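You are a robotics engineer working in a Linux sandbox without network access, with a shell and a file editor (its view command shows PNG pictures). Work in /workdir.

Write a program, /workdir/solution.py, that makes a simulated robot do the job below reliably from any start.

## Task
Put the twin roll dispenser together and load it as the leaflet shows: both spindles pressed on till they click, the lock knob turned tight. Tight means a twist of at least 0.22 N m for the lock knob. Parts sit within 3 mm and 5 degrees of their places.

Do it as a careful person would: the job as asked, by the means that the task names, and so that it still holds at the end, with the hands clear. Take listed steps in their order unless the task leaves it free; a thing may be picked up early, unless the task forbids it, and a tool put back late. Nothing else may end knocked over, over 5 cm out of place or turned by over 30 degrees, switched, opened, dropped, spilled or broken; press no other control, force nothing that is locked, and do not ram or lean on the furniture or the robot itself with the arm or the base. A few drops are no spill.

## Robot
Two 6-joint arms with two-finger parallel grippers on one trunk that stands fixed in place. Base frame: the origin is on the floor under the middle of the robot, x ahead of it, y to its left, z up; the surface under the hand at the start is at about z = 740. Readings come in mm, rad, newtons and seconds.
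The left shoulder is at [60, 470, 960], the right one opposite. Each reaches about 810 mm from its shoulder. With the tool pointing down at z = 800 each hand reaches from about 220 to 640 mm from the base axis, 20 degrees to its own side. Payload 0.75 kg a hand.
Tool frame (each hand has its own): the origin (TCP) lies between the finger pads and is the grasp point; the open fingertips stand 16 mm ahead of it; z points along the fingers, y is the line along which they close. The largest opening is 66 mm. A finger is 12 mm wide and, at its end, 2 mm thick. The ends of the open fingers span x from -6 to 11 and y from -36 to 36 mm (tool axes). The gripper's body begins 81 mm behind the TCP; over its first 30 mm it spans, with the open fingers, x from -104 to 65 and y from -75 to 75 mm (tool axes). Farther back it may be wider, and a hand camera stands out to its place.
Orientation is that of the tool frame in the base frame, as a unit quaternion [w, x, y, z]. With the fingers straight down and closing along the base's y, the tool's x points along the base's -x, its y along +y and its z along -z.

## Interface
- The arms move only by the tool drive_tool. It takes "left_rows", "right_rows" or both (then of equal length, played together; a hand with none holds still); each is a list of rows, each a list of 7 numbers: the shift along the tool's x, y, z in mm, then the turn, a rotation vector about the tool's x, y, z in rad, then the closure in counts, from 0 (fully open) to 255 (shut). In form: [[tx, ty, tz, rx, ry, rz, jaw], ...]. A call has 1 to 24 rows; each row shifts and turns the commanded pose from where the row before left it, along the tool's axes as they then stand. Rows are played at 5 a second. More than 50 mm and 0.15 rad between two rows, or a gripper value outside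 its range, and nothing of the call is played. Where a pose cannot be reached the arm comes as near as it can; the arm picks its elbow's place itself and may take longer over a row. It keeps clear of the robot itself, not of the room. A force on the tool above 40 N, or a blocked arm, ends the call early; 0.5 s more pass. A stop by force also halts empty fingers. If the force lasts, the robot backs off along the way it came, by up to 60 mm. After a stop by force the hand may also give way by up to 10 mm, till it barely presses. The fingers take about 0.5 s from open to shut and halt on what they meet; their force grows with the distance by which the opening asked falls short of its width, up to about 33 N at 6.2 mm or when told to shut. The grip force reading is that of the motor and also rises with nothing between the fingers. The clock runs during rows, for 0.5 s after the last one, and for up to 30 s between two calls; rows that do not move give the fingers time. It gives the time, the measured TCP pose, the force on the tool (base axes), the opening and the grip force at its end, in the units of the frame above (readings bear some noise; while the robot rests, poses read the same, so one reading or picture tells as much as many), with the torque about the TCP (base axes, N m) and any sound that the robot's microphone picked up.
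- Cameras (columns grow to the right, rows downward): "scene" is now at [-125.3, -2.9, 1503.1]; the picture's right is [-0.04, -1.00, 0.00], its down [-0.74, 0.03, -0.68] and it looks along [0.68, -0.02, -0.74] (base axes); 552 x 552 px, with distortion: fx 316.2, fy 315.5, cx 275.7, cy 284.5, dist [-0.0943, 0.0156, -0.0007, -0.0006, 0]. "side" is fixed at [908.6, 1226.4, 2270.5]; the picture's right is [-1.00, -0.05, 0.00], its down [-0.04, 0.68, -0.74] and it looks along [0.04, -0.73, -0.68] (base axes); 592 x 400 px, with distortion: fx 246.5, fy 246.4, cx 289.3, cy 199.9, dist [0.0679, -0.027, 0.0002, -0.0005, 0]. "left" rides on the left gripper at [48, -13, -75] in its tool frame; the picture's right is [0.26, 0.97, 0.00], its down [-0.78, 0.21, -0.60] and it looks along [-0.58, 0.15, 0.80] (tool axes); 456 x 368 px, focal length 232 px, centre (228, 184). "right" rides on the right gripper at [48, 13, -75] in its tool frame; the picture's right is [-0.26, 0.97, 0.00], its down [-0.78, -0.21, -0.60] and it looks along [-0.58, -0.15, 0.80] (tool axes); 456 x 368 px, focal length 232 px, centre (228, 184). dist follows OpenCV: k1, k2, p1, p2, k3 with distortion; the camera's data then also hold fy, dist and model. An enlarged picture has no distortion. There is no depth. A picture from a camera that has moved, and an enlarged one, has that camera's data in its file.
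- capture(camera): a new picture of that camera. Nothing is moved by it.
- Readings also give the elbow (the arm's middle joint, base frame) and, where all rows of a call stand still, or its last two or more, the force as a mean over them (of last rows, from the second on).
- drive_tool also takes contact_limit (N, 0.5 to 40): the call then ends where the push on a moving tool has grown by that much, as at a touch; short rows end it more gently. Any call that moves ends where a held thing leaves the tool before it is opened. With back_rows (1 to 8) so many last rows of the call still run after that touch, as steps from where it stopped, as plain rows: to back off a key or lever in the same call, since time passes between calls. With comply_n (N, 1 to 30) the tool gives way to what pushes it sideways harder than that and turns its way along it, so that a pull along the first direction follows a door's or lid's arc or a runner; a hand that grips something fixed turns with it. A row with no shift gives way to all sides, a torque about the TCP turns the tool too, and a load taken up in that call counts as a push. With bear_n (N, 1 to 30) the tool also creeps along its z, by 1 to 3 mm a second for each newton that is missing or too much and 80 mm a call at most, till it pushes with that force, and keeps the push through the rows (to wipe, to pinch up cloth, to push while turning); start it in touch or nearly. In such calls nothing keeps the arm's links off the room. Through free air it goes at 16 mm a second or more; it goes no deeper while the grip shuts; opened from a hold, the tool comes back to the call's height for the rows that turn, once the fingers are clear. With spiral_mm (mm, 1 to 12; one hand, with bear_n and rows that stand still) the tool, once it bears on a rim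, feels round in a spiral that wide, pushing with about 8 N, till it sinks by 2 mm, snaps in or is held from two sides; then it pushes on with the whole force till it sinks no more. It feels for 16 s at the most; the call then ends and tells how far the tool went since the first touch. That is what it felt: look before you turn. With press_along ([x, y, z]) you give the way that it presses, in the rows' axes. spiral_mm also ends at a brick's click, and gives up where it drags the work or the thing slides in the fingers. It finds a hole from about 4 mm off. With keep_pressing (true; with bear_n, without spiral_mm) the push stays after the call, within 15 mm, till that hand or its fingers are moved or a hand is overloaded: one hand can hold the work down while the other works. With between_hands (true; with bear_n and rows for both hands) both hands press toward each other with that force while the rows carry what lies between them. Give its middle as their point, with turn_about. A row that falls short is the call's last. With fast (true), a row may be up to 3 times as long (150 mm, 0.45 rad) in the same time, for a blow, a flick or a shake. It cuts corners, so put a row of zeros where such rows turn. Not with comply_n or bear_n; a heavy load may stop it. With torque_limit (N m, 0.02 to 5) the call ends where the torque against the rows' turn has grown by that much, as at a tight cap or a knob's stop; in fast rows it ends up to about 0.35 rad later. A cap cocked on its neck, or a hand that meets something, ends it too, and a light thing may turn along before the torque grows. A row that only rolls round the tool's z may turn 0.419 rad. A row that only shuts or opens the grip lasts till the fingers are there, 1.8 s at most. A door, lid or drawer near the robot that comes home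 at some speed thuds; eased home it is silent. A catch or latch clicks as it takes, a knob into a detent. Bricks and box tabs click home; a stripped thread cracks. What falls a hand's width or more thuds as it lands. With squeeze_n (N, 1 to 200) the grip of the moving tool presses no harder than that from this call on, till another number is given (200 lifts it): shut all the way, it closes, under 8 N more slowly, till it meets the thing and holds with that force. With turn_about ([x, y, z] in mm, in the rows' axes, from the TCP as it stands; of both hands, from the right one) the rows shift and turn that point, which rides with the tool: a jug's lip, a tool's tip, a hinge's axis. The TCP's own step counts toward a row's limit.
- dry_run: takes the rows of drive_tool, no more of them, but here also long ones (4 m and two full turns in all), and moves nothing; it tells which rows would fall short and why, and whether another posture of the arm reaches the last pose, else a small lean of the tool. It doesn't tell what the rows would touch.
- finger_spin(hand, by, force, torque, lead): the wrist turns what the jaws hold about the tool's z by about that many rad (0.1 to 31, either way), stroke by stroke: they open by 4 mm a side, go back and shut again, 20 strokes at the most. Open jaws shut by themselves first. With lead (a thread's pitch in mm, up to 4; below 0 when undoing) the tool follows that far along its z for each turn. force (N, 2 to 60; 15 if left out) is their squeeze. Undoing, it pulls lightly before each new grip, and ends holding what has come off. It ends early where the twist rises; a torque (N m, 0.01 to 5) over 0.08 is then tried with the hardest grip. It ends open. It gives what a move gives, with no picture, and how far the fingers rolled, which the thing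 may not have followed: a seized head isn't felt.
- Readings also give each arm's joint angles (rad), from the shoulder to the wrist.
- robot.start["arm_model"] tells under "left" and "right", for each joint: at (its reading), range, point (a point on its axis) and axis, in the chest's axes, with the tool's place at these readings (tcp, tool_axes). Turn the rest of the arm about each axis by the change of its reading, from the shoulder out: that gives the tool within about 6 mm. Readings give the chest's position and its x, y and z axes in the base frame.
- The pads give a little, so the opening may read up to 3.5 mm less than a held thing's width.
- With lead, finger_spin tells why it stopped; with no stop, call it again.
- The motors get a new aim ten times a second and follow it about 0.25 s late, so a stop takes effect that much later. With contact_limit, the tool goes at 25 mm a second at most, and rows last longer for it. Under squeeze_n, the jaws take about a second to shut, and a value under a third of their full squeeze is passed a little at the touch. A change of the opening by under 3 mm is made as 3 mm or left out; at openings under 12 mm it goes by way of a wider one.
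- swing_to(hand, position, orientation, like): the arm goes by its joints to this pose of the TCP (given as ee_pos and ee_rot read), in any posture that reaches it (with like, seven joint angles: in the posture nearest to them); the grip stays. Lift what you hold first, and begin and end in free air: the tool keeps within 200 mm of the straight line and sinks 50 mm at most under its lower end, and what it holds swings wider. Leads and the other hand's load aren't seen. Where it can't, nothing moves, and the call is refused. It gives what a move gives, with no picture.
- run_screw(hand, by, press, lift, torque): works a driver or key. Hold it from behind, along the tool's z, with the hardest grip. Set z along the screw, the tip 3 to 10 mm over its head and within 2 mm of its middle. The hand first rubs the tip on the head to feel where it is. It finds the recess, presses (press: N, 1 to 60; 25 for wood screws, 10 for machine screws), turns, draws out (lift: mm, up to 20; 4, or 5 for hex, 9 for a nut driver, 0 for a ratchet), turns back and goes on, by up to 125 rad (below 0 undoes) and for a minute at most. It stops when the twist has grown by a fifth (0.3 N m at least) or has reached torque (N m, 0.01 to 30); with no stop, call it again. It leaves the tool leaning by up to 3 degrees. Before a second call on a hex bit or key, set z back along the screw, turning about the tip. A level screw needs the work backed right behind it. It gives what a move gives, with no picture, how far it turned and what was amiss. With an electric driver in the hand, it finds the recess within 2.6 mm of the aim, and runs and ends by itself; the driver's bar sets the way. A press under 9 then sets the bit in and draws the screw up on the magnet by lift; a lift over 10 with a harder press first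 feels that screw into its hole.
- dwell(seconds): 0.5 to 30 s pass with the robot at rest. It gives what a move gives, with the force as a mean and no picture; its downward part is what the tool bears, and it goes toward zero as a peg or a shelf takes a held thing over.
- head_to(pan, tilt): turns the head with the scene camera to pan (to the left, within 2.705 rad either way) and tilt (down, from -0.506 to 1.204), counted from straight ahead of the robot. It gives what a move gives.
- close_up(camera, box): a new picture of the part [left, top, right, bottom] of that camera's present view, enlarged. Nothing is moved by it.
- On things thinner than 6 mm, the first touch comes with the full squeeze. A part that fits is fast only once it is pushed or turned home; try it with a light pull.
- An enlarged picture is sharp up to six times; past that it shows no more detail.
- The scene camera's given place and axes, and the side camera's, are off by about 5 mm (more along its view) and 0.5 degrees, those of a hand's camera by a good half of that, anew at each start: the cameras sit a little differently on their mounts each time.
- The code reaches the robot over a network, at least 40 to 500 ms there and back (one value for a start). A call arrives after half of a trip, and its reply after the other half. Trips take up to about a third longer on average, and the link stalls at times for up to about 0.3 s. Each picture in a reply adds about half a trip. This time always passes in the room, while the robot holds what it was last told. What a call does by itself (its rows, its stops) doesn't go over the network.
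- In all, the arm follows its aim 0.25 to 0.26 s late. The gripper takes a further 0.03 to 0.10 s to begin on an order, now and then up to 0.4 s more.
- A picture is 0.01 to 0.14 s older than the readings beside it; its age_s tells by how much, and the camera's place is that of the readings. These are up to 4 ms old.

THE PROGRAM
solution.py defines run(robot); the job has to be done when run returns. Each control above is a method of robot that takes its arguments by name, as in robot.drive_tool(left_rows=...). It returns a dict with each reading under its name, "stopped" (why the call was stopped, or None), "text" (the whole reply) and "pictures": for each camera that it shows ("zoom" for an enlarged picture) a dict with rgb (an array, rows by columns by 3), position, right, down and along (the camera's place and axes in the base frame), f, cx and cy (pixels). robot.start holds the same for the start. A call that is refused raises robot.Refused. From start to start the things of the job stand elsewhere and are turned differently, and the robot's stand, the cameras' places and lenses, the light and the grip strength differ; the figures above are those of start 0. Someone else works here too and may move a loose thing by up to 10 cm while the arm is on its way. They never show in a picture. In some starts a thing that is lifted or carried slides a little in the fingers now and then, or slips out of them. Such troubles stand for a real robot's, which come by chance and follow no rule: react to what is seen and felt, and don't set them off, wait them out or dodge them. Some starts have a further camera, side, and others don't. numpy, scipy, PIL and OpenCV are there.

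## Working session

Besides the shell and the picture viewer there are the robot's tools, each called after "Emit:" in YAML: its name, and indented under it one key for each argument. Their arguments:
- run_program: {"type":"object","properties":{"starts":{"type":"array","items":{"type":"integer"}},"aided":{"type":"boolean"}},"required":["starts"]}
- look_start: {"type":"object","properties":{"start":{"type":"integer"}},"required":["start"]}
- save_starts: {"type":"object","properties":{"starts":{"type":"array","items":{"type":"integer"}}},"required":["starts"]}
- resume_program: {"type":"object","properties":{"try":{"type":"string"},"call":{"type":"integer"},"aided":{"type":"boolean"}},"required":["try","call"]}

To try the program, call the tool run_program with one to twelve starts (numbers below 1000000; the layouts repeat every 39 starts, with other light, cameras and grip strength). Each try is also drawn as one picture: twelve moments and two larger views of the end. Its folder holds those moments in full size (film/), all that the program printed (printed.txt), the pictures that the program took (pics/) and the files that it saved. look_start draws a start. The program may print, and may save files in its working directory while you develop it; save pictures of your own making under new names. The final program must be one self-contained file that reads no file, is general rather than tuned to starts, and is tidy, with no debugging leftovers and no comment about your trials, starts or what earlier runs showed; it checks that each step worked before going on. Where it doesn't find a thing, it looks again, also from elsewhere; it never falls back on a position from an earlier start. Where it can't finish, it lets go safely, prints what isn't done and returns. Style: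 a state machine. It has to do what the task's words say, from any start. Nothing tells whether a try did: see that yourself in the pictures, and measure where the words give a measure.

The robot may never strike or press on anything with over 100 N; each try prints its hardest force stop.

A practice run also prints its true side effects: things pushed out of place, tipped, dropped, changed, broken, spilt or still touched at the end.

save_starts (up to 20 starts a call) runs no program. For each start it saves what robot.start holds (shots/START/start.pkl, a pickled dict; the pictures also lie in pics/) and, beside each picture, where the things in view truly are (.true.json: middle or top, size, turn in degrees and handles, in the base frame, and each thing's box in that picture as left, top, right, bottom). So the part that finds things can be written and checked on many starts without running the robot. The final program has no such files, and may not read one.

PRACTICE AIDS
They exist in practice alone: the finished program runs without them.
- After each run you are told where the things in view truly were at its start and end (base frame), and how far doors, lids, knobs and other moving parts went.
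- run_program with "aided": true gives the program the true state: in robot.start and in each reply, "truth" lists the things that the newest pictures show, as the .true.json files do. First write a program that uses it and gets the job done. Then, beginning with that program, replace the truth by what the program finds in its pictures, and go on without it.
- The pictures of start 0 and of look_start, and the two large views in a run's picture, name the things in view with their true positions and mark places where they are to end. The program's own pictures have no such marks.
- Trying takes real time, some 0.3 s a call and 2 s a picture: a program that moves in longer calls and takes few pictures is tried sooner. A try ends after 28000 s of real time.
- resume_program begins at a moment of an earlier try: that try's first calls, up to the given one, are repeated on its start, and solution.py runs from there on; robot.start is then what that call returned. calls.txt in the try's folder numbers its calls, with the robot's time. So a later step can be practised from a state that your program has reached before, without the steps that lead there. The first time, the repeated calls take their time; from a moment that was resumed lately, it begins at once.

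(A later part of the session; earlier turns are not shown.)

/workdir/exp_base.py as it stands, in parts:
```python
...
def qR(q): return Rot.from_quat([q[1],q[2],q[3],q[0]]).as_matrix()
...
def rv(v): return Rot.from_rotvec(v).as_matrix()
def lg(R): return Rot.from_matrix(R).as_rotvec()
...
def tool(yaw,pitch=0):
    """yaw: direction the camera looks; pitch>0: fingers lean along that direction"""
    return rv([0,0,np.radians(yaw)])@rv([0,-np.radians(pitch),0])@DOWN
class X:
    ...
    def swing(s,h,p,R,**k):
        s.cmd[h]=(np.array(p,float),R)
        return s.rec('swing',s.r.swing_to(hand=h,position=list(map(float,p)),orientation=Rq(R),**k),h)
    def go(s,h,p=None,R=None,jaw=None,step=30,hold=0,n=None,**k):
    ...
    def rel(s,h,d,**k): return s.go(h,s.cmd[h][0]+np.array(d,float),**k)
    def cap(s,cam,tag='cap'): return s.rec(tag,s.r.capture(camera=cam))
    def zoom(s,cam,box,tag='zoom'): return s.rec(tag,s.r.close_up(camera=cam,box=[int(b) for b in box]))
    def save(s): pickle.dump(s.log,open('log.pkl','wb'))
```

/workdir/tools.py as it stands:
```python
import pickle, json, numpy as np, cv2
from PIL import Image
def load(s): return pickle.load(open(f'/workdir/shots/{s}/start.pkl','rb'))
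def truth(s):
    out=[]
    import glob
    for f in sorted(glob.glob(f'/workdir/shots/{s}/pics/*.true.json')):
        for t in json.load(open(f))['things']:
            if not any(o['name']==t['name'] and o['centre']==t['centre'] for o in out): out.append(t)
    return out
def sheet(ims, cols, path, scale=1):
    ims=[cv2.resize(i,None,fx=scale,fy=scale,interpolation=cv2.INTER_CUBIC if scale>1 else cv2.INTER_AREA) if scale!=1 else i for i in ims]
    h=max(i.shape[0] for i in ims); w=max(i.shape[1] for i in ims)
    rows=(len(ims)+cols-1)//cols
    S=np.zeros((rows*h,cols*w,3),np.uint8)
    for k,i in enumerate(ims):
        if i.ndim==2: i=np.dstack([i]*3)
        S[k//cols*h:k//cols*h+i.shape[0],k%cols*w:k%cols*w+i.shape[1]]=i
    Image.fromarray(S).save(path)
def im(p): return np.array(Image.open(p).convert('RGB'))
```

```bash
cd /workdir; d=$(ls -d runs/* | tail -1); ls $d $d/pics; cat $d/printed.txt | cut -c1-230
```

```text
runs/004_start0:
calls.txt
film
film.png
log.pkl
pics
printed.txt
solution.py

runs/004_start0/pics:
000_left.json
000_left.png
000_right.json
000_right.png
000_scene.json
000_scene.png
000_side.json
000_side.png
067_right.json
067_right.png
069_right.json
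069_right.png
070_zoom.json
070_zoom.png
swing t 1.4 p [ 302.9  418.9 1076.2] err [ 2.9 -1.1 -3.8] [0.23 0.46 0.11] F [4.3, -1.5, 2.8] T [0.02, -0.22, 0.0] w 66.0 0.0 None [] []
swing t 2.9 p [ 379.8 -149.   986.3] err [ -0.2   1.  -13.7] [-1.53  1.6   0.07] F [7.0, 7.0, 2.0] T [-0.17, 0.1, -0.01] w 66.0 0.1 None [] []
go t 4.1 p [ 379.7 -149.1  986.1] err [ -0.3   0.9 -13.9] [-1.49  1.49  0.07] F [6.7, 8.0, 2.0] T [-0.09, 0.13, 0.05] w 66.0 0.1 None [] ['left_mean force', 'right_mean force', "right joints allow a turn about the tool's z of"]
time: 4.1
left_ee_pos: [301.7, 419.2, 1075.9]
left_ee_rot: [-0.006, 0.0, 1.0, 0.002]
left_ft_force: [3.1, -0.8, 1.4]
left_mean force: [3.95, -0.98, 1.27]
left_wrist_torque: [0.01, -0.15, -0.03]
left_grip_width: 66.0
left_finger_force: 0.1
left_joint angles: [0.208, -0.361, 0.0, 1.885, 0.0, 1.632, 0.208]
left_elbow: [10.9, 480.0, 1261.9]
right_ee_pos: [379.7, -149.1, 986.1]
right_ee_rot: [-0.017, -0.383, 0.923, -0.007]
right_ft_force: [6.7, 8.0, 2.0]
right_mean force: [6.59, 6.97, 1.1]
right_wrist_torque: [-0.09, 0.13, 0.05]
right_grip_width: 66.0
right_finger_force: 0.1
right_joint angles: [0.787, 0.365, 0.0, 1.319, 0.0, 1.497, 0.0]
right_elbow: [175.0, -355.0, 1219.0]
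right joints allow a turn about the tool's z of: [2.967, -2.967]
chest position: [0.0, 0.1, 959.9]
chest axes: [[1.0, 0.0, 0.0], [0.0, 1.0, 0.0], [0.0, 0.0, 1.0]]
head pan, tilt: [-0.037, 0.827]
go t 4.9 p [ 379.7 -149.1  986.2] err [ -0.3   0.9 -13.8] [-1.49  1.49  0.07] F [5.3, 6.1, 1.1] T [-0.1, 0.15, 0.0] w 66.0 0.1 None [] ['left_mean force', 'right_mean force', "right joints allow a turn about the tool's z of"]
go t 5.7 p [ 379.7 -149.2  986.2] err [ -0.3   0.8 -13.8] [-1.49  1.49  0.07] F [6.0, 6.6, 1.4] T [-0.07, 0.14, -0.05] w 66.0 0.1 None [] ['left_mean force', 'right_mean force', "right joints allow a turn about the tool's z of"]
go t 6.5 p [ 379.6 -149.3  986.3] err [ -0.4   0.7 -13.7] [-1.49  1.49  0.07] F [5.5, 6.7, 1.1] T [-0.1, 0.14, -0.02] w 66.0 0.1 None [] ['left_mean force', 'right_mean force', "right joints allow a turn about the tool's z of"]
real 5.511003494262695
go t 7.3 p [ 379.6 -149.4  986.3] err [ -1.4   0.6 -13.7] [-1.49  1.49  0.07] F [2.8, 3.1, 0.0] T [-0.07, 0.08, -0.02] w 66.0 0.0 None [] ["right joints allow a turn about the tool's z of"]
go t 8.1 p [ 379.7 -149.5  986.5] err [ -2.3   0.5 -13.5] [-1.49  1.49  0.07] F [1.1, 2.0, -1.0] T [0.0, 0.05, -0.04] w 66.0 0.1 None [] ["right joints allow a turn about the tool's z of"]
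go t 8.9 p [ 380.3 -150.   986.6] err [ -2.7   0.  -13.4] [-1.49  1.49  0.03] F [-1.0, -0.9, -2.3] T [0.07, -0.02, 0.03] w 66.0 0.0 None [] ["right joints allow a turn about the tool's z of"]
go t 9.7 p [ 380.6 -150.2  986.8] err [ -3.4  -0.2 -13.2] [-1.44  1.39  0.03] F [-2.8, -1.9, -2.0] T [0.06, 0.0, 0.0] w 66.0 0.0 None [] ["right joints allow a turn about the tool's z of"]
go t 10.5 p [ 380.9 -150.2  986.8] err [ -4.1  -0.2 -13.2] [-1.44  1.39  0.03] F [-2.6, -1.9, -2.6] T [0.07, -0.05, 0.02] w 66.0 0.1 None [] ["right joints allow a turn about the tool's z of"]
go t 11.3 p [ 382.8 -150.5  988.5] err [ -3.2  -0.5 -11.5] [-1.25  1.22  0.03] F [-4.5, -4.4, -2.6] T [0.12, -0.1, -0.01] w 66.0 0.1 None [] ["right joints allow a turn about the tool's z of"]
go t 12.1 p [ 382.9 -150.5  988.7] err [ -2.1  -0.5 -11.3] [-1.25  1.22  0.03] F [-1.3, 0.9, -1.3] T [0.06, -0.02, -0.03] w 66.0 0.1 None [] ["right joints allow a turn about the tool's z of"]
go t 12.9 p [ 382.9 -150.4  988.8] err [ -1.1  -0.4 -11.2] [-1.1   1.16  0.03] F [1.1, 1.6, -0.2] T [0.05, -0.01, 0.01] w 66.0 0.0 None [] ["right joints allow a turn about the tool's z of"]
go t 13.7 p [ 382.9 -150.4  988.8] err [ -0.1  -0.4 -11.2] [-1.1   1.16  0.03] F [2.9, 2.6, 1.6] T [-0.02, 0.09, 0.03] w 66.0 0.0 None [] ["right joints allow a turn about the tool's z of"]
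go t 14.5 p [ 382.8 -150.4  988.8] err [  0.8  -0.4 -11.2] [-1.1   1.16 -0.08] F [5.9, 5.0, 2.1] T [-0.06, 0.11, 0.04] w 66.0 0.1 None [] ["right joints allow a turn about the tool's z of"]
go t 15.3 p [ 381.8 -150.6  987.7] err [  0.8  -0.6 -12.3] [-1.29  1.33 -0.08] F [5.8, 5.6, 2.0] T [-0.07, 0.13, -0.01] w 66.0 0.1 None [] ["right joints allow a turn about the tool's z of"]
go t 16.1 p [ 381.5 -150.7  987.3] err [  1.5  -0.7 -12.7] [-1.29  1.33 -0.08] F [6.4, 5.6, 0.5] T [-0.1, 0.13, -0.03] w 66.0 0.0 None [] ["right joints allow a turn about the tool's z of"]
go t 16.9 p [ 380.6 -150.5  986.3] err [  1.6  -0.5 -13.7] [-1.49  1.49 -0.08] F [6.9, 6.5, 1.3] T [-0.1, 0.17, 0.04] w 66.0 0.0 None [] ["right joints allow a turn about the tool's z of"]
go t 17.7 p [ 379.1 -150.5  985.1] err [  1.1  -0.5 -14.9] [-1.53  1.6  -0.08] F [6.8, 6.8, 0.7] T [-0.16, 0.15, -0.03] w 66.0 0.1 None [] ["right joints allow a turn about the tool's z of"]
go t 18.5 p [ 378.9 -150.5  985.6] err [  1.9  -0.5 -14.4] [-1.49  1.49 -0.08] F [6.4, 6.8, 1.4] T [-0.06, 0.1, 0.0] w 66.0 0.1 None [] ["right joints allow a turn about the tool's z of"]
go t 19.3 p [ 377.6 -150.6  985.3] err [  1.6  -0.6 -14.7] [-1.59  1.45 -0.08] F [6.7, 6.5, 0.8] T [-0.07, 0.19, 0.03] w 66.0 0.1 None [] ["right joints allow a turn about the tool's z of"]
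go t 20.1 p [ 377.  -150.3  985.2] err [  1.   -1.3 -14.8] [-1.59  1.45  0.03] F [5.8, 5.6, 1.9] T [-0.07, 0.15, -0.02] w 66.0 0.1 None [] ["right joints allow a turn about the tool's z of"]
go t 20.9 p [ 376.4 -149.7  985.4] err [  0.4  -1.7 -14.6] [-1.59  1.45  0.03] F [4.3, 4.0, -0.7] T [0.01, 0.05, -0.01] w 66.0 0.1 None [] ["right joints allow a turn about the tool's z of"]
go t 21.7 p [ 375.9 -149.3  985.5] err [ -0.1  -2.3 -14.5] [-1.59  1.45  0.03] F [0.2, -0.2, -1.6] T [0.09, -0.07, 0.03] w 66.0 0.0 None [] ["right joints allow a turn about the tool's z of"]
go t 22.5 p [ 375.2 -148.4  985.8] err [ -0.8  -2.4 -14.2] [-1.59  1.45  0.03] F [-0.4, -1.3, -2.8] T [0.05, -0.03, 0.02] w 66.0 0.0 None [] ["right joints allow a turn about the tool's z of"]
go t 23.3 p [ 375.  -147.5  986.7] err [ -1.   -2.5 -13.3] [-1.4   1.28  0.03] F [-3.0, -3.0, -3.4] T [0.15, -0.12, -0.03] w 66.0 0.1 None [] ["right joints allow a turn about the tool's z of"]
go t 24.1 p [ 375.3 -146.7  987.8] err [ -0.7  -2.7 -12.2] [-1.2   1.11  0.03] F [-2.9, -4.2, -2.3] T [0.15, -0.09, 0.03] w 66.0 0.1 None [] ["right joints allow a turn about the tool's z of"]
go t 24.9 p [ 375.3 -146.6  988. ] err [ -0.7  -1.6 -12. ] [-1.2   1.11  0.03] F [-1.5, -0.9, -1.5] T [0.09, -0.1, 0.01] w 66.0 0.0 None [] ["right joints allow a turn about the tool's z of"]
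go t 25.7 p [ 375.3 -146.5  988.2] err [ -0.7  -0.5 -11.8] [-1.2   1.11  0.03] F [1.5, 1.4, -0.5] T [0.1, -0.04, -0.06] w 66.0 0.0 None [] ["right joints allow a turn about the tool's z of"]
go t 26.5 p [ 375.3 -146.6  988.3] err [ -0.7   0.4 -11.7] [-1.2   1.11  0.03] F [3.2, 3.4, -0.4] T [0.03, 0.01, 0.0] w 66.0 0.1 None [] ["right joints allow a turn about the tool's z of"]
go t 27.3 p [ 375.3 -146.6  988.3] err [ -0.7   1.4 -11.7] [-1.2   1.11  0.03] F [4.7, 6.2, 1.9] T [-0.02, 0.09, 0.01] w 66.0 0.1 None [] ["right joints allow a turn about the tool's z of"]
go t 28.1 p [ 375.  -147.4  987.4] err [ -1.    1.6 -12.6] [-1.4   1.28  0.03] F [5.4, 6.5, 1.9] T [-0.04, 0.06, -0.02] w 66.0 0.0 None [] ["right joints allow a turn about the tool's z of"]
go t 28.9 p [ 375.7 -148.   987.2] err [ -0.3   2.  -12.8] [-1.4   1.28  0.03] F [5.7, 5.5, 1.3] T [-0.04, 0.09, 0.01] w 66.0 0.1 None [] ["right joints allow a turn about the tool's z of"]
go t 29.8 p [ 375.1 -149.1  986.5] err [ -0.9   1.9 -13.5] [-1.59  1.45  0.03] F [6.9, 6.3, 1.7] T [-0.1, 0.11, -0.03] w 66.0 0.1 None [] ["right joints allow a turn about the tool's z of"]
go t 30.6 p [ 374.8 -150.1  986.6] err [ -1.2   1.9 -13.4] [-1.59  1.45  0.03] F [6.9, 6.2, 1.3] T [-0.13, 0.13, 0.02] w 66.0 0.1 None [] ["right joints allow a turn about the tool's z of"]
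go t 31.4 p [ 375.3 -151.2  985.8] err [ -0.7   1.8 -14.2] [-1.59  1.45  0.03] F [6.2, 7.2, 1.6] T [-0.1, 0.14, -0.02] w 66.0 0.1 None [] ["right joints allow a turn about the tool's z of"]
go t 32.2 p [ 375.  -152.1  986.4] err [ -1.    1.9 -13.6] [-1.59  1.45  0.03] F [6.2, 7.0, 1.6] T [-0.11, 0.11, -0.02] w 66.0 0.1 None [] ["right joints allow a turn about the tool's z of"]
go t 33.0 p [ 375.  -152.2  986.4] err [ -1.    1.8 -14.6] [-1.55  1.34  0.03] F [6.5, 6.4, 1.3] T [-0.09, 0.14, 0.02] w 66.0 0.0 None [] ["right joints allow a turn about the tool's z of"]
go t 33.8 p [ 375.  -152.3  986.7] err [ -1.    1.7 -15.3] [-1.55  1.34  0.03] F [4.7, 5.4, 0.1] T [-0.01, 0.08, -0.01] w 66.0 0.1 None [] ["right joints allow a turn about the tool's z of"]
go t 34.6 p [ 374.8 -152.5  987.2] err [ -1.2   1.5 -15.8] [-1.55  1.34  0.03] F [4.1, 4.1, -1.8] T [0.14, -0.08, -0.06] w 66.0 0.1 None [] ["right joints allow a turn about the tool's z of"]
go t 35.4 p [ 374.4 -153.4  987.1] err [ -1.6   0.6 -16.9] [-1.64  1.55  0.03] F [1.0, 0.8, -3.0] T [0.12, -0.13, 0.03] w 66.0 0.1 None [] ["right joints allow a turn about the tool's z of"]
go t 36.2 p [ 374.5 -153.3  987.4] err [ -1.5   0.7 -17.6] [-1.64  1.55  0.03] F [1.4, 2.3, -2.4] T [0.13, -0.09, 0.01] w 66.0 0.0 None [] ["right joints allow a turn about the tool's z of"]
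go t 37.0 p [ 373.8 -153.8  987.8] err [ -2.2   0.2 -18.2] [-1.83  1.72  0.03] F [-0.1, 0.5, -3.2] T [0.15, -0.13, -0.01] w 66.0 0.1 None [] ["right joints allow a turn about the tool's z of"]
go t 37.8 p [ 373.5 -154.5  988.7] err [ -2.5  -0.5 -18.3] [-1.83  1.72  0.03] F [-0.4, 0.0, -3.1] T [0.15, -0.12, -0.03] w 66.0 0.1 None [] ["right joints allow a turn about the tool's z of"]
go t 38.6 p [ 374.  -153.9  990. ] err [ -2.    0.1 -18. ] [-1.83  1.72  0.03] F [-0.3, -0.4, -3.5] T [0.13, -0.1, 0.01] w 66.0 0.0 None [] ["right joints allow a turn about the tool's z of"]
go t 39.4 p [ 374.1 -153.9  990.3] err [ -1.9   0.1 -16.7] [-1.79  1.62  0.03] F [0.0, -0.2, -2.7] T [0.14, -0.11, -0.01] w 66.0 0.1 None [] ["right joints allow a turn about the tool's z of"]
go t 40.2 p [ 374.2 -154.   990.5] err [ -1.8   0.  -15.5] [-1.79  1.62  0.03] F [3.0, 3.7, 0.0] T [-0.06, 0.1, 0.01] w 66.0 0.1 None [] ["right joints allow a turn about the tool's z of"]
go t 41.0 p [ 374.6 -153.6  990.6] err [ -1.4   0.4 -14.4] [-1.64  1.55  0.03] F [5.4, 6.4, 0.7] T [-0.11, 0.14, -0.01] w 66.0 0.0 None [] ["right joints allow a turn about the tool's z of"]
go t 41.8 p [ 374.7 -153.5  990.9] err [ -1.3   0.5 -13.1] [-1.59  1.45 -0.08] F [4.5, 5.4, 1.6] T [-0.11, 0.14, 0.0] w 66.0 0.1 None [] ["right joints allow a turn about the tool's z of"]
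go t 42.6 p [ 374.7 -153.6  990.9] err [ -1.3   0.4 -12.1] [-1.59  1.45 -0.08] F [3.2, 5.5, 0.3] T [-0.12, 0.13, -0.05] w 66.0 0.0 None [] ["right joints allow a turn about the tool's z of"]
go t 43.4 p [ 374.8 -153.3  989. ] err [ -1.2   0.7 -13. ] [-1.55  1.34  0.03] F [6.1, 6.4, 1.2] T [-0.09, 0.16, -0.01] w 66.0 0.0 None [] ["right joints allow a turn about the tool's z of"]
go t 44.2 p [ 374.9 -153.3  988.9] err [ -1.1   0.7 -12.1] [-1.4   1.28  0.03] F [4.0, 4.2, 1.1] T [-0.12, 0.14, -0.03] w 66.0 0.0 None [] ["right joints allow a turn about the tool's z of"]
go t 45.0 p [ 375.3 -152.9  988.5] err [ -0.7   1.1 -11.5] [-1.35  1.17  0.03] F [6.0, 5.6, 1.5] T [-0.11, 0.15, 0.02] w 66.0 0.1 None [] ["right joints allow a turn about the tool's z of"]
go t 45.8 p [ 375.3 -153.1  988. ] err [ -0.7   0.9 -11. ] [-1.35  1.17  0.03] F [5.1, 5.7, 1.2] T [-0.12, 0.14, 0.0] w 66.0 0.0 None [] ["right joints allow a turn about the tool's z of"]
go t 46.6 p [ 375.6 -152.8  987.6] err [ -0.4   1.2 -10.4] [-1.2   1.11  0.03] F [5.5, 5.7, 1.2] T [-0.15, 0.16, 0.02] w 66.0 0.1 None [] ["right joints allow a turn about the tool's z of"]
go t 47.4 p [ 375.2 -153.   986.7] err [ -0.8   1.  -10.3] [-1.31  1.07  0.03] F [3.8, 5.5, 1.7] T [-0.11, 0.14, -0.02] w 66.0 0.0 None [] ["right joints allow a turn about the tool's z of"]
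go t 48.2 p [ 375.5 -152.9  986.2] err [-0.5  1.1 -9.8] [-1.16  1.01  0.03] F [4.0, 4.6, 3.3] T [-0.14, 0.12, 0.01] w 66.0 0.2 None [] ["right joints allow a turn about the tool's z of"]
real 32.70547580718994
real 33.18484306335449
go t 49.8 p [398.3 -94.  924.8] err [-1.7 -4.  -5.2] [-0.88  0.82  0.05] F [-1.9, -2.0, 0.2] T [-0.1, 0.13, -0.02] w 66.0 0.1 None [] ["right joints allow a turn about the tool's z of"]
real 34.85088849067688
{'stopped': None, 'text': 'right hand would fall short: row 1 (row 1: the arm is stretched; short by 243.0 mm and 0.0 rad; no clear posture reaches the last pose from here)', 'right hand would fall short': 'row 1 (row 1: the arm i
```

```bash
cd /workdir; python3 -c "
from tools import *
d='runs/004_start0/pics/'
sheet([cv2.resize(im(d+'067_right.png'),None,fx=1.5,fy=1.5),cv2.resize(im(d+'069_right.png'),None,fx=1.5,fy=1.5),im(d+'070_zoom.png')],2,'tmp/a.png')
print(im(d+'070_zoom.png').shape)
"; cat runs/004_start0/pics/070_zoom.json
```

```text
(368, 456, 3)
{"position": [347.1, -126.7, 990.7], "right": [-0.5063, 0.8616, 0.0366], "down": [0.6215, 0.3352, 0.7081], "along": [0.5978, 0.3812, -0.7051], "f": 465.1, "cx": 228.0, "cy": 368.0, "age_s": 0.027}
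```

View /workdir/tmp/a.png

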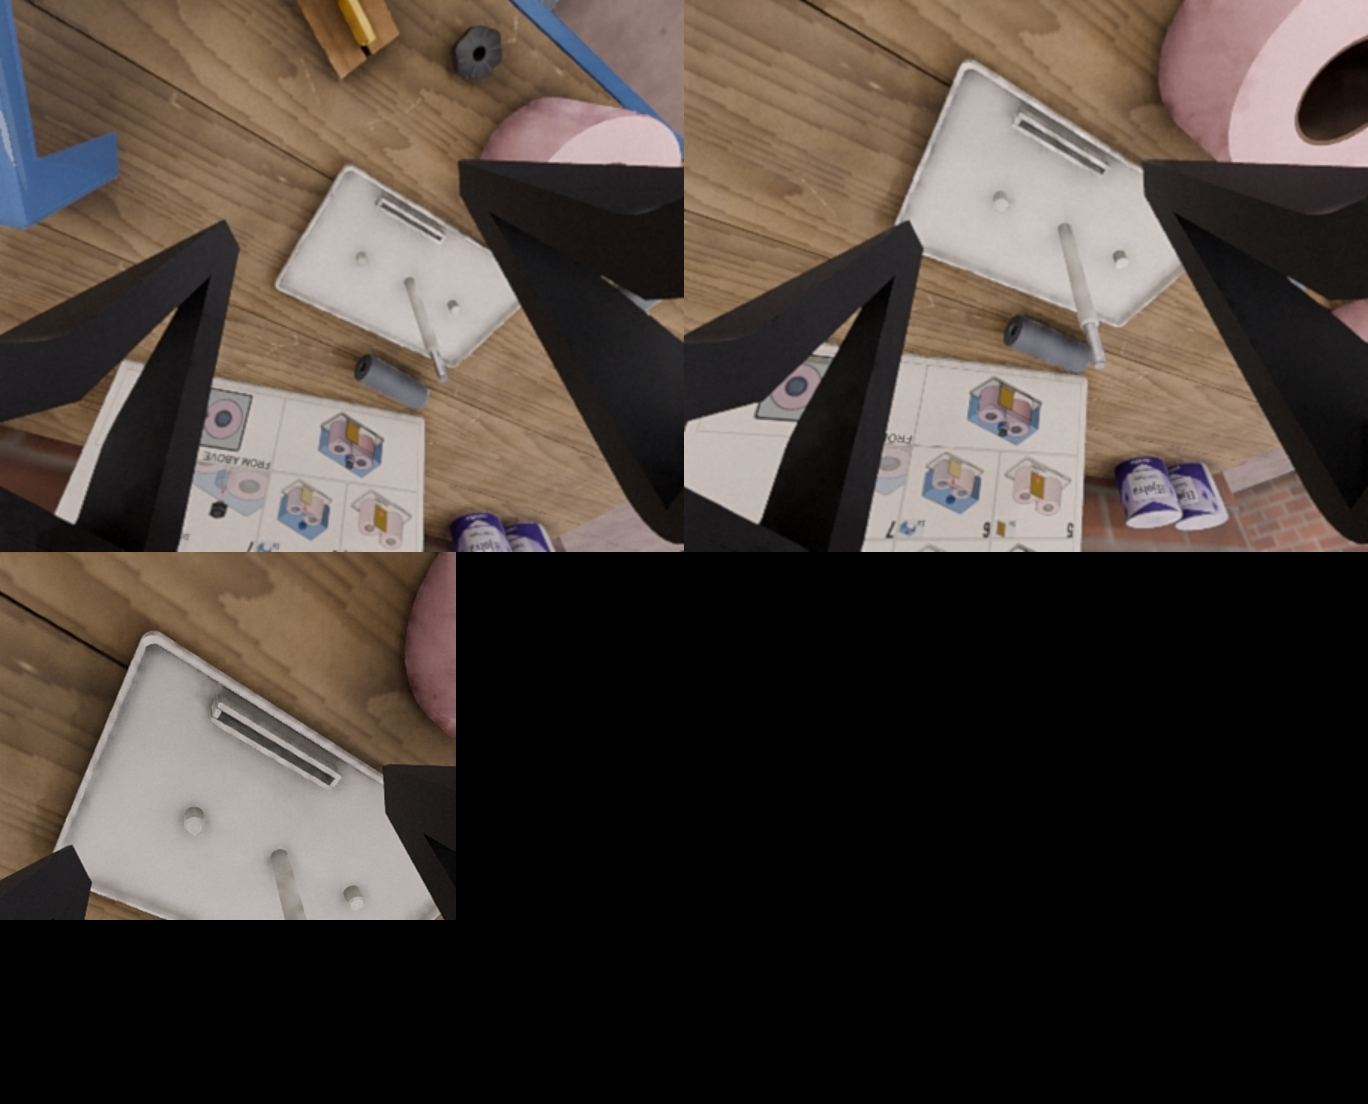

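```bash
cd /workdir; cat >> exp_base.py <<'E'
SIGN={'left':-1.,'right':1.}
def Rz(a): c,s=np.cos(a),np.sin(a); return np.array([[c,-s,0],[s,c,0],[0,0,1.]])
def Ry(a): c,s=np.cos(a),np.sin(a); return np.array([[c,0,s],[0,1.,0],[-s,0,c]])
def fk(h,q,L=200.,U=(60,0,300.),F=300.):
    s=SIGN[h]; A=Rz(s*q[0]); B=A@Ry(q[1]); C=B@Ry(q[2]); R=C@Rz(s*q[3])@Ry(q[4])@Rz(s*q[5])
    return np.array([60,-470*s,960.])+B@np.array(U)+C[:,2]*F+R[:,2]*L,R
def ik(h,p,R):
    s=SIGN[h]; w=np.array(p)-200*R[:,2]-np.array([60,-470*s,960.]); a=np.arctan2(w[1],w[0]); r=np.hypot(w[0],w[1]); d=np.hypot(r,w[2])
    U=np.hypot(60,300); o=np.arctan2(60,300)
    if d>U+300-1: return None
    e=np.arccos((d*d-U*U-300**2)/(2*U*300)); q1=np.arctan2(r,w[2])-np.arctan2(300*np.sin(e),U+300*np.cos(e))-o; q2=e+o
    M=(Rz(a)@Ry(q1+q2)).T@R
    q4=np.arccos(np.clip(M[2,2],-1,1)); q3=np.arctan2(M[1,2],M[0,2]); q5=np.arctan2(M[2,1],-M[2,0])
    return np.array([s*a,q1,q2,s*q3,q4,s*q5])
def jq(r,h): return np.array(r[h+'_joint angles'])[[0,1,3,4,5,6]]
E
python3 - <<'E'
exec(open('/workdir/exp_base.py').read())
from tools import load
from scipy.optimize import least_squares
D=[(h,jq(d,h),np.array(d[h+'_ee_pos']),qR(d[h+'_ee_rot'])) for d in map(load,range(39)) for h in ('left','right')]
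L=pickle.load(open('runs/004_start0/log.pkl','rb'))
D+=[('right',jq(d,'right'),np.array(d['right_ee_pos']),qR(d['right_ee_rot'])) for t,d,c,_ in L if 'time' in d]
f=lambda x:np.concatenate([fk(h,q,x[0],(x[1],0,x[2]),x[3])[0]-p for h,q,p,R in D])
r=least_squares(f,[200,60,300,300]);print(r.x,r.fun.std(),abs(r.fun).max(),f([200,60,300,300]).std())
print(np.std([np.degrees(lg(fk(h,q)[1]@R.T)) for h,q,p,R in D],axis=0))
print(np.std([ik(h,p,R)-q for h,q,p,R in D],axis=0)*1000)
E
cat > e.py <<'E'
def run(robot):
    x=X(robot); rng=np.random.default_rng(1)
    x.swing('left',[230,640,1080],tool(45)); x.swing('right',[230,-640,1080],tool(-45))
    c=x.cap('scene','scene')['pictures']['scene']
    import cv2
    def pr(P):
        v=np.array(P)-c['position']; v=np.array([v@c['right'],v@c['down'],v@c['along']])
        return cv2.projectPoints(v[None],np.zeros(3),np.zeros(3),np.array([[c['f'],0,c['cx']],[0,c['fy'],c['cy']],[0,0,1]]),c['dist'])[0].ravel()
    for X_ in (370,640):
        for Y in (-500,-250,0,250,500):
            u=pr([X_,Y,740]); x.zoom('scene',[u[0]-60,u[1]-60,u[0]+60,u[1]+60],'tile')
    for h in ('right','left'):
        s=SIGN[h]; n=0
        while n<26:
            a=rng.uniform(0,65); r=rng.uniform(280,560); z=rng.uniform(945,1010)
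            p=np.array([60+r*np.cos(np.radians(a)),s*(-470+r*np.sin(np.radians(a))),z])
            R=tool(s*a,rng.choice([0,0,-20,20]))@Rz(rng.choice([0,rng.uniform(-2.6,2.6)]))
            if n%5==4: R=rv(rng.normal(size=3)*.2)@R
            q=ik(h,p,R)
            if q is None or q[2]<.5 or q[4]>2.1 or abs(q[5])>2.8 or p[0]>560 or p[0]<330: continue
            try: x.swing(h,p,R,like=[q[0],q[1],0,*q[2:]])
            except robot.Refused as e: print(e); continue
            x.go(h); x.cap(h,h); n+=1
        x.swing(h,[230,-640*s,1080],tool(-45*s))
    P=[t for t in robot.start['truth'] if t['name']=='back plate'][0]['centre']
    a=np.degrees(np.arctan2(P[1]+470,P[0]-60))
    x.swing('right',[P[0]-20,P[1]-20,960],tool(a,25)); x.cap('right')
    x.go('right',[P[0],P[1],860]); x.cap('right')
    print(x.go('right',jaw=255,hold=2)['text']); x.cap('right')
    x.rel('right',[0,0,30]); x.cap('right'); x.cap('scene')
    x.rel('right',[0,-70,0]); x.rel('right',[0,0,-30]); x.go('right',jaw=0); x.rel('right',[0,0,100]); x.cap('scene')
    x.save()
E
cat exp_base.py e.py > solution.py
```

```text
[199.24  59.4  299.49 300.35] 0.2812534722277554 0.8211337599701665 0.4295621587224088
[0.07 0.06 0.06]
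[0.62 0.94 1.39 0.9  1.33 0.94]
```

Emit:
run_program:
  starts: [0,10,18]
  aided: true

```text
start 0: the program ran to its end; ended at 172 s after 185 calls; force stops 0; side effects: none; picture: runs/005_start0/film.png
truly, at the start (base frame, mm): back plate middle [480.0, 0.0, 811.0], turned -90.0 degrees; dispenser cover middle [426.0, -402.0, 805.0], turned -165.0 degrees; shutter middle [309.0, -197.0, 793.0], turned -116.0 degrees; brake ring middle [276.0, 407.0, 745.0], turned 144.0 degrees; pink toilet roll middle [315.0, 21.0, 789.0], turned -73.0 degrees; brake ring middle [300.0, 306.0, 745.0], turned 53.0 degrees; pink toilet roll middle [431.0, 402.0, 789.0], turned 118.0 degrees; lock knob middle [284.0, -88.0, 751.0], turned 50.0 degrees; roll spindle middle [612.0, 71.0, 758.0], turned 84.0 degrees; roll spindle middle [382.0, 224.0, 758.0], turned 175.0 degrees; slotted block middle [309.0, -197.0, 754.0], turned -116.0 degrees
truly, at the end (base frame, mm): back plate middle [490.0, -61.0, 811.0], turned -90.0 degrees; dispenser cover middle [426.0, -402.0, 805.0], turned -165.0 degrees; shutter middle [309.0, -197.0, 793.0], turned -116.0 degrees; brake ring middle [276.0, 407.0, 745.0], turned 144.0 degrees; pink toilet roll middle [315.0, 21.0, 789.0], turned -73.0 degrees; brake ring middle [300.0, 306.0, 745.0], turned 53.0 degrees; pink toilet roll middle [431.0, 402.0, 789.0], turned 118.0 degrees; lock knob middle [284.0, -88.0, 751.0], turned 50.0 degrees; roll spindle middle [612.0, 71.0, 758.0], turned 84.0 degrees; roll spindle middle [382.0, 224.0, 758.0], turned 175.0 degrees; slotted block middle [309.0, -197.0, 754.0], turned -116.0 degrees; dispenser leaflet middle [805.0, -15.0, 873.0], turned -77.0 degrees
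15  0.95  0.14] F [-3.1, -3.9, 0.3] T [-0.15, 0.11, 0.01] w 66.0 0.0 None [] []
go t 163.9 p [473.6  -4.5 848.6] err [ -6.4  -4.5 -11.4] [-1.31  1.16 -0.11] F [-6.3, -7.4, 0.8] T [-0.16, 0.06, 0.01] w 66.0 0.0 None [] ["right joints allow a turn about the tool's z of"]
go t 165.7 p [474.9  -2.3 849. ] err [ -5.1  -2.3 -11. ] [-0.98  0.91  0.05] F [-3.8, -4.0, 1.8] T [0.0, 0.02, -0.04] w 10.8 33.1 None [] ['left_mean force', 'right_mean force', "right joints allow a turn about the tool's z of"]
time: 165.7
left_ee_pos: [230.9, 640.5, 1075.8]
left_ee_rot: [-0.005, -0.381, 0.924, -0.001]
left_ft_force: [2.6, 1.8, 1.3]
left_mean force: [2.32, 2.02, 0.78]
left_wrist_torque: [0.14, -0.09, 0.0]
left_grip_width: 66.0
left_finger_force: 0.0
left_joint angles: [-0.784, -0.38, 0.0, 1.901, -0.002, 1.632, -0.002]
left_elbow: [19.8, 430.9, 1261.0]
right_ee_pos: [474.9, -2.3, 849.0]
right_ee_rot: [0.187, -0.4, 0.893, 0.084]
right_ft_force: [-3.8, -4.0, 1.8]
right_mean force: [-4.89, -5.22, 1.1]
right_wrist_torque: [0.0, 0.02, -0.04]
right_grip_width: 10.8
right_finger_force: 33.1
right_joint angles: [0.846, 0.815, 0.0, 1.063, -0.002, 0.852, 0.005]
right_elbow: [232.0, -276.2, 1123.0]
right joints allow a turn about the tool's z of: [2.967, -2.967]
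chest position: [0.0, 0.1, 959.9]
chest axes: [[1.0, 0.0, 0.0], [0.0, 1.0, 0.0], [0.0, 0.0, 1.0]]
head pan, tilt: [-0.037, 0.827]
go t 166.6 p [472.3  -4.9 856.5] err [ -7.7  -4.9 -33.5] [-2.6   2.22  0.1 ] F [-1.2, -1.0, -5.3] T [0.12, -0.05, -0.03] w 10.8 33.0 None [] ["right joints allow a turn about the tool's z of"]
go t 168.1 p [475.9 -74.1 863.8] err [ -4.1  -4.1 -26.2] [-2.22  2.03 -0.09] F [8.1, 8.3, -4.6] T [-0.19, 0.06, 0.01] w 10.8 32.9 None [] ["right joints allow a turn about the tool's z of"]
go t 169.0 p [478.2 -71.9 856.9] err [-1.8 -1.9 -3.1] [-0.54  0.37 -0.3 ] F [1.6, 1.4, 2.7] T [-0.12, 0.11, -0.02] w 0.0 25.7 stopped in row 1 (right hand): the held thing left the tool; the commanded pose is now the measured one [] ["right joints allow a turn about the tool's z of", 'stopped in row 1 (right hand)']
go t 170.2 p [478.1 -72.  856.6] err [-1.9 -2.  -3.4] [-0.6   0.46 -0.18] F [0.9, -0.1, -0.6] T [0.07, -0.09, -0.01] w 66.0 0.1 None [] ['left_mean force', 'right_mean force', "right joints allow a turn about the tool's z of"]
go t 171.6 p [477.2 -72.1 942.2] err [ -2.8  -2.1 -17.8] [-1.56  1.44 -0.15] F [1.0, 0.4, -3.8] T [0.13, -0.09, 0.01] w 66.0 0.1 None [] ["right joints allow a turn about the tool's z of"]

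start 10: the program ran to its end; ended at 168 s after 185 calls; force stops 0; side effects: none; picture: runs/005_start10/film.png
truly, at the start (base frame, mm): back plate middle [503.0, 52.0, 811.0], turned -98.0 degrees; dispenser cover middle [574.0, -307.0, 805.0], turned -21.0 degrees; shutter middle [371.0, -195.0, 793.0], turned -105.0 degrees; brake ring middle [325.0, 133.0, 745.0], turned 69.0 degrees; pink toilet roll middle [560.0, 269.0, 789.0], turned 96.0 degrees; brake ring middle [413.0, 428.0, 745.0], turned -80.0 degrees; pink toilet roll middle [534.0, 471.0, 789.0], turned 98.0 degrees; lock knob middle [281.0, -198.0, 751.0], turned 142.0 degrees; roll spindle middle [333.0, -51.0, 758.0], turned 96.0 degrees; roll spindle middle [414.0, 314.0, 758.0], turned -48.0 degrees; slotted block middle [371.0, -195.0, 754.0], turned -105.0 degrees
truly, at the end (base frame, mm): back plate middle [507.0, -15.0, 811.0], turned -98.0 degrees; dispenser cover middle [574.0, -307.0, 805.0], turned -21.0 degrees; shutter middle [371.0, -195.0, 793.0], turned -105.0 degrees; brake ring middle [325.0, 133.0, 745.0], turned 69.0 degrees; pink toilet roll middle [560.0, 269.0, 789.0], turned 96.0 degrees; brake ring middle [413.0, 428.0, 745.0], turned -80.0 degrees; pink toilet roll middle [534.0, 471.0, 789.0], turned 98.0 degrees; lock knob middle [281.0, -198.0, 751.0], turned 142.0 degrees; roll spindle middle [333.0, -51.0, 758.0], turned 96.0 degrees; roll spindle middle [414.0, 314.0, 758.0], turned -48.0 degrees; slotted block middle [371.0, -195.0, 754.0], turned -105.0 degrees; dispenser leaflet middle [801.0, 141.0, 873.0], turned -97.0 degrees
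wing t 158.8 p [479.4  31.4 948.9] err [ -3.6  -0.6 -11.1] [-1.39  0.94  0.27] F [-7.4, -8.5, -0.9] T [-0.04, -0.03, -0.01] w 66.0 0.0 None [] []
go t 160.3 p [498.4  48.8 847.6] err [ -4.6  -3.2 -12.4] [-1.1   0.95  0.1 ] F [-6.6, -6.7, 0.8] T [0.06, -0.15, 0.01] w 66.0 0.0 None [] ["right joints allow a turn about the tool's z of"]
go t 162.0 p [498.9  49.6 844.3] err [ -4.1  -2.4 -15.7] [-1.    1.    0.13] F [-4.3, -4.8, -0.1] T [0.24, -0.11, 0.02] w 11.2 32.6 None [] ['left_mean force', 'right_mean force', "right joints allow a turn about the tool's z of"]
time: 162.0
left_ee_pos: [231.1, 640.2, 1075.9]
left_ee_rot: [-0.007, -0.38, 0.925, -0.005]
left_ft_force: [2.7, 2.3, 1.5]
left_mean force: [2.31, 2.12, 0.64]
left_wrist_torque: [0.06, -0.06, -0.04]
left_grip_width: 66.0
left_finger_force: 0.0
left_joint angles: [-0.785, -0.377, 0.0, 1.899, 0.002, 1.637, -0.005]
left_elbow: [21.2, 431.0, 1261.1]
right_ee_pos: [498.9, 49.6, 844.3]
right_ee_rot: [0.185, -0.412, 0.888, 0.087]
right_ft_force: [-4.3, -4.8, -0.1]
right_mean force: [-0.89, -0.91, 1.6]
right_wrist_torque: [0.24, -0.11, 0.02]
right_grip_width: 11.2
right_finger_force: 32.6
right_joint angles: [0.869, 1.182, 0.0, 0.36, 0.0, 1.189, 0.0]
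right_elbow: [253.8, -241.1, 1019.0]
right joints allow a turn about the tool's z of: [2.967, -2.967]
chest position: [-0.0, 0.1, 960.0]
chest axes: [[1.0, 0.0, 0.0], [0.0, 1.0, 0.0], [0.0, 0.0, 1.0]]
head pan, tilt: [0.051, 0.871]
go t 163.0 p [497.3  47.8 864.2] err [ -5.7  -4.2 -25.8] [-1.19  1.16  0.12] F [-4.7, -7.3, -1.7] T [0.14, -0.06, -0.05] w 11.2 32.6 None [] ['right hand out of reach, approached as far as the arm can', "right joints allow a turn about the tool's z of"]
go t 164.5 p [499.7 -23.  850. ] err [ -3.3  -5.  -40. ] [-2.13  1.91 -0.14] F [9.0, 8.0, -5.7] T [-0.12, 0.01, 0.0] w 11.2 33.2 None [] ["right joints allow a turn about the tool's z of"]
go t 165.3 p [501.6 -20.5 843.3] err [ -1.4  -2.5 -16.7] [-0.58  0.43  0.03] F [3.9, 3.8, 9.1] T [-0.15, 0.08, 0.03] w 11.2 33.0 None [] ["right joints allow a turn about the tool's z of"]
go t 166.9 p [500.5 -21.3 841.8] err [ -2.5  -3.3 -18.2] [-0.62  0.56 -0.11] F [-1.6, -1.1, 0.5] T [0.07, -0.12, -0.02] w 65.9 0.1 None [] ['left_mean force', 'right_mean force', "right joints allow a turn about the tool's z of"]
go t 168.2 p [499.3 -22.1 919.1] err [ -3.7  -4.1 -40.9] [-2.2   2.26  0.02] F [2.5, 1.6, -2.9] T [0.09, -0.04, 0.0] w 65.9 0.0 None [] ["right joints allow a turn about the tool's z of"]

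start 18: the program ran to its end; ended at 167 s after 185 calls; force stops 0; side effects: none; picture: runs/005_start18/film.png
truly, at the start (base frame, mm): back plate middle [511.0, 0.0, 811.0], turned 13.0 degrees; dispenser cover middle [555.0, -291.0, 805.0], turned -169.0 degrees; shutter middle [330.0, -212.0, 793.0], turned -73.0 degrees; brake ring middle [353.0, 443.0, 745.0], turned 90.0 degrees; pink toilet roll middle [537.0, 222.0, 789.0], turned -89.0 degrees; brake ring middle [393.0, 233.0, 745.0], turned 142.0 degrees; pink toilet roll middle [515.0, 434.0, 789.0], turned 78.0 degrees; lock knob middle [367.0, 146.0, 751.0], turned -107.0 degrees; roll spindle middle [360.0, 318.0, 758.0], turned -11.0 degrees; roll spindle middle [327.0, -13.0, 758.0], turned 84.0 degrees; slotted block middle [330.0, -212.0, 754.0], turned -73.0 degrees
truly, at the end (base frame, mm): back plate middle [513.0, -70.0, 811.0], turned 12.0 degrees; dispenser cover middle [555.0, -291.0, 805.0], turned -169.0 degrees; shutter middle [330.0, -212.0, 793.0], turned -73.0 degrees; brake ring middle [353.0, 443.0, 745.0], turned 90.0 degrees; pink toilet roll middle [537.0, 222.0, 789.0], turned -89.0 degrees; brake ring middle [393.0, 233.0, 745.0], turned 142.0 degrees; pink toilet roll middle [515.0, 434.0, 789.0], turned 78.0 degrees; lock knob middle [367.0, 146.0, 751.0], turned -107.0 degrees; roll spindle middle [360.0, 318.0, 758.0], turned -11.0 degrees; roll spindle middle [327.0, -13.0, 758.0], turned 84.0 degrees; slotted block middle [330.0, -212.0, 754.0], turned -73.0 degrees; dispenser leaflet middle [776.0, 134.0, 873.0], turned -91.0 degrees
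.9, 3.5, 1.9] T [0.07, -0.12, -0.01] w 65.9 0.0 None [] []
swing t 157.8 p [486.3 -21.9 948. ] err [ -4.7  -1.9 -12. ] [-1.27  1.1   0.23] F [-6.4, -8.7, -1.4] T [-0.12, 0.16, 0.02] w 65.9 0.1 None [] []
go t 159.3 p [505.3  -3.8 847.4] err [ -5.7  -3.8 -12.6] [-1.4   1.19  0.07] F [-7.9, -8.2, -0.3] T [-0.11, 0.15, -0.03] w 65.9 0.0 None [] ["right joints allow a turn about the tool's z of"]
go t 161.0 p [507.   -2.7 848.4] err [ -4.   -2.7 -11.6] [-1.1   1.05  0.14] F [-5.7, -5.6, 1.5] T [-0.14, 0.02, -0.03] w 11.2 31.1 None [] ['left_mean force', 'right_mean force', "right joints allow a turn about the tool's z of"]
time: 161.0
left_ee_pos: [231.6, 640.7, 1076.1]
left_ee_rot: [-0.006, -0.381, 0.924, -0.003]
left_ft_force: [2.4, 2.1, 1.6]
left_mean force: [2.55, 2.19, 1.38]
left_wrist_torque: [0.06, -0.09, 0.01]
left_grip_width: 65.9
left_finger_force: 0.0
left_joint angles: [-0.785, -0.377, 0.0, 1.897, 0.002, 1.634, -0.003]
left_elbow: [21.1, 431.1, 1260.9]
right_ee_pos: [507.0, -2.7, 848.4]
right_ee_rot: [0.187, -0.385, 0.9, 0.08]
right_ft_force: [-5.7, -5.6, 1.5]
right_mean force: [-6.31, -6.54, 0.79]
right_wrist_torque: [-0.14, 0.02, -0.03]
right_grip_width: 11.2
right_finger_force: 31.1
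right_joint angles: [0.808, 0.916, 0.0, 0.869, -0.002, 0.948, -0.002]
right_elbow: [248.7, -271.9, 1095.9]
right joints allow a turn about the tool's z of: [2.967, -2.967]
chest position: [-0.0, -0.1, 960.1]
chest axes: [[1.0, 0.0, 0.0], [0.0, 1.0, 0.0], [0.0, 0.0, 1.0]]
head pan, tilt: [0.047, 0.744]
go t 161.9 p [504.9  -4.6 859.5] err [ -6.1  -4.6 -30.5] [-2.36  2.18  0.2 ] F [-3.3, -3.0, -4.6] T [0.12, -0.09, -0.01] w 11.2 31.2 None [] ["right joints allow a turn about the tool's z of"]
go t 163.3 p [508.1 -74.8 861.3] err [ -2.9  -4.8 -28.7] [-2.18  2.28 -0.23] F [8.8, 7.7, -5.3] T [-0.13, 0.11, 0.03] w 11.2 30.7 None [] ["right joints allow a turn about the tool's z of"]
go t 164.1 p [509.1 -73.4 853.3] err [-1.9 -3.4 -6.7] [-0.81  0.84 -0.22] F [2.0, 1.3, 0.2] T [-0.12, 0.1, 0.02] w 11.2 31.0 None [] ["right joints allow a turn about the tool's z of"]
go t 165.1 p [507.4 -74.1 850.4] err [-3.6 -4.1 -9.6] [-0.93  1.01  0.05] F [-5.8, -5.3, -0.4] T [0.13, -0.11, 0.0] w 65.9 0.0 None [] ['left_mean force', 'right_mean force', "right joints allow a turn about the tool's z of"]
go t 166.6 p [507.1 -73.4 932.4] err [ -3.9  -3.4 -27.6] [-2.01  2.33  0.06] F [0.2, 0.7, -4.7] T [0.17, -0.11, -0.02] w 65.9 0.1 None [] ["right joints allow a turn about the tool's z of"]
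```

```bash
cd /workdir; ls runs; grep -a "^go" runs/005_start0/printed.txt | tail -8 | cut -c1-200
```

```text
003_start0
004_start0
005_start0
005_start10
005_start18
go t 157.4 p [540.5 261.2 950.4] err [-2.56  2.22 -8.09] [0.51 1.24 0.11] F [-8.8, 4.4, -1.6] T [0.02, -0.03, 0.04] w 66.0 0.0 None [] ['left_mean force', 'right_mean force', "left joints allow a turn
go t 163.9 p [473.6  -4.5 848.6] err [ -6.4  -4.5 -11.4] [-1.31  1.16 -0.11] F [-6.3, -7.4, 0.8] T [-0.16, 0.06, 0.01] w 66.0 0.0 None [] ["right joints allow a turn about the tool's z of"]
go t 165.7 p [474.9  -2.3 849. ] err [ -5.1  -2.3 -11. ] [-0.98  0.91  0.05] F [-3.8, -4.0, 1.8] T [0.0, 0.02, -0.04] w 10.8 33.1 None [] ['left_mean force', 'right_mean force', "right joints allow a 
go t 166.6 p [472.3  -4.9 856.5] err [ -7.7  -4.9 -33.5] [-2.6   2.22  0.1 ] F [-1.2, -1.0, -5.3] T [0.12, -0.05, -0.03] w 10.8 33.0 None [] ["right joints allow a turn about the tool's z of"]
go t 168.1 p [475.9 -74.1 863.8] err [ -4.1  -4.1 -26.2] [-2.22  2.03 -0.09] F [8.1, 8.3, -4.6] T [-0.19, 0.06, 0.01] w 10.8 32.9 None [] ["right joints allow a turn about the tool's z of"]
go t 169.0 p [478.2 -71.9 856.9] err [-1.8 -1.9 -3.1] [-0.54  0.37 -0.3 ] F [1.6, 1.4, 2.7] T [-0.12, 0.11, -0.02] w 0.0 25.7 stopped in row 1 (right hand): the held thing left the tool; the commanded
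go t 170.2 p [478.1 -72.  856.6] err [-1.9 -2.  -3.4] [-0.6   0.46 -0.18] F [0.9, -0.1, -0.6] T [0.07, -0.09, -0.01] w 66.0 0.1 None [] ['left_mean force', 'right_mean force', "right joints allow a tu
go t 171.6 p [477.2 -72.1 942.2] err [ -2.8  -2.1 -17.8] [-1.56  1.44 -0.15] F [1.0, 0.4, -3.8] T [0.13, -0.09, 0.01] w 66.0 0.1 None [] ["right joints allow a turn about the tool's z of"]
```

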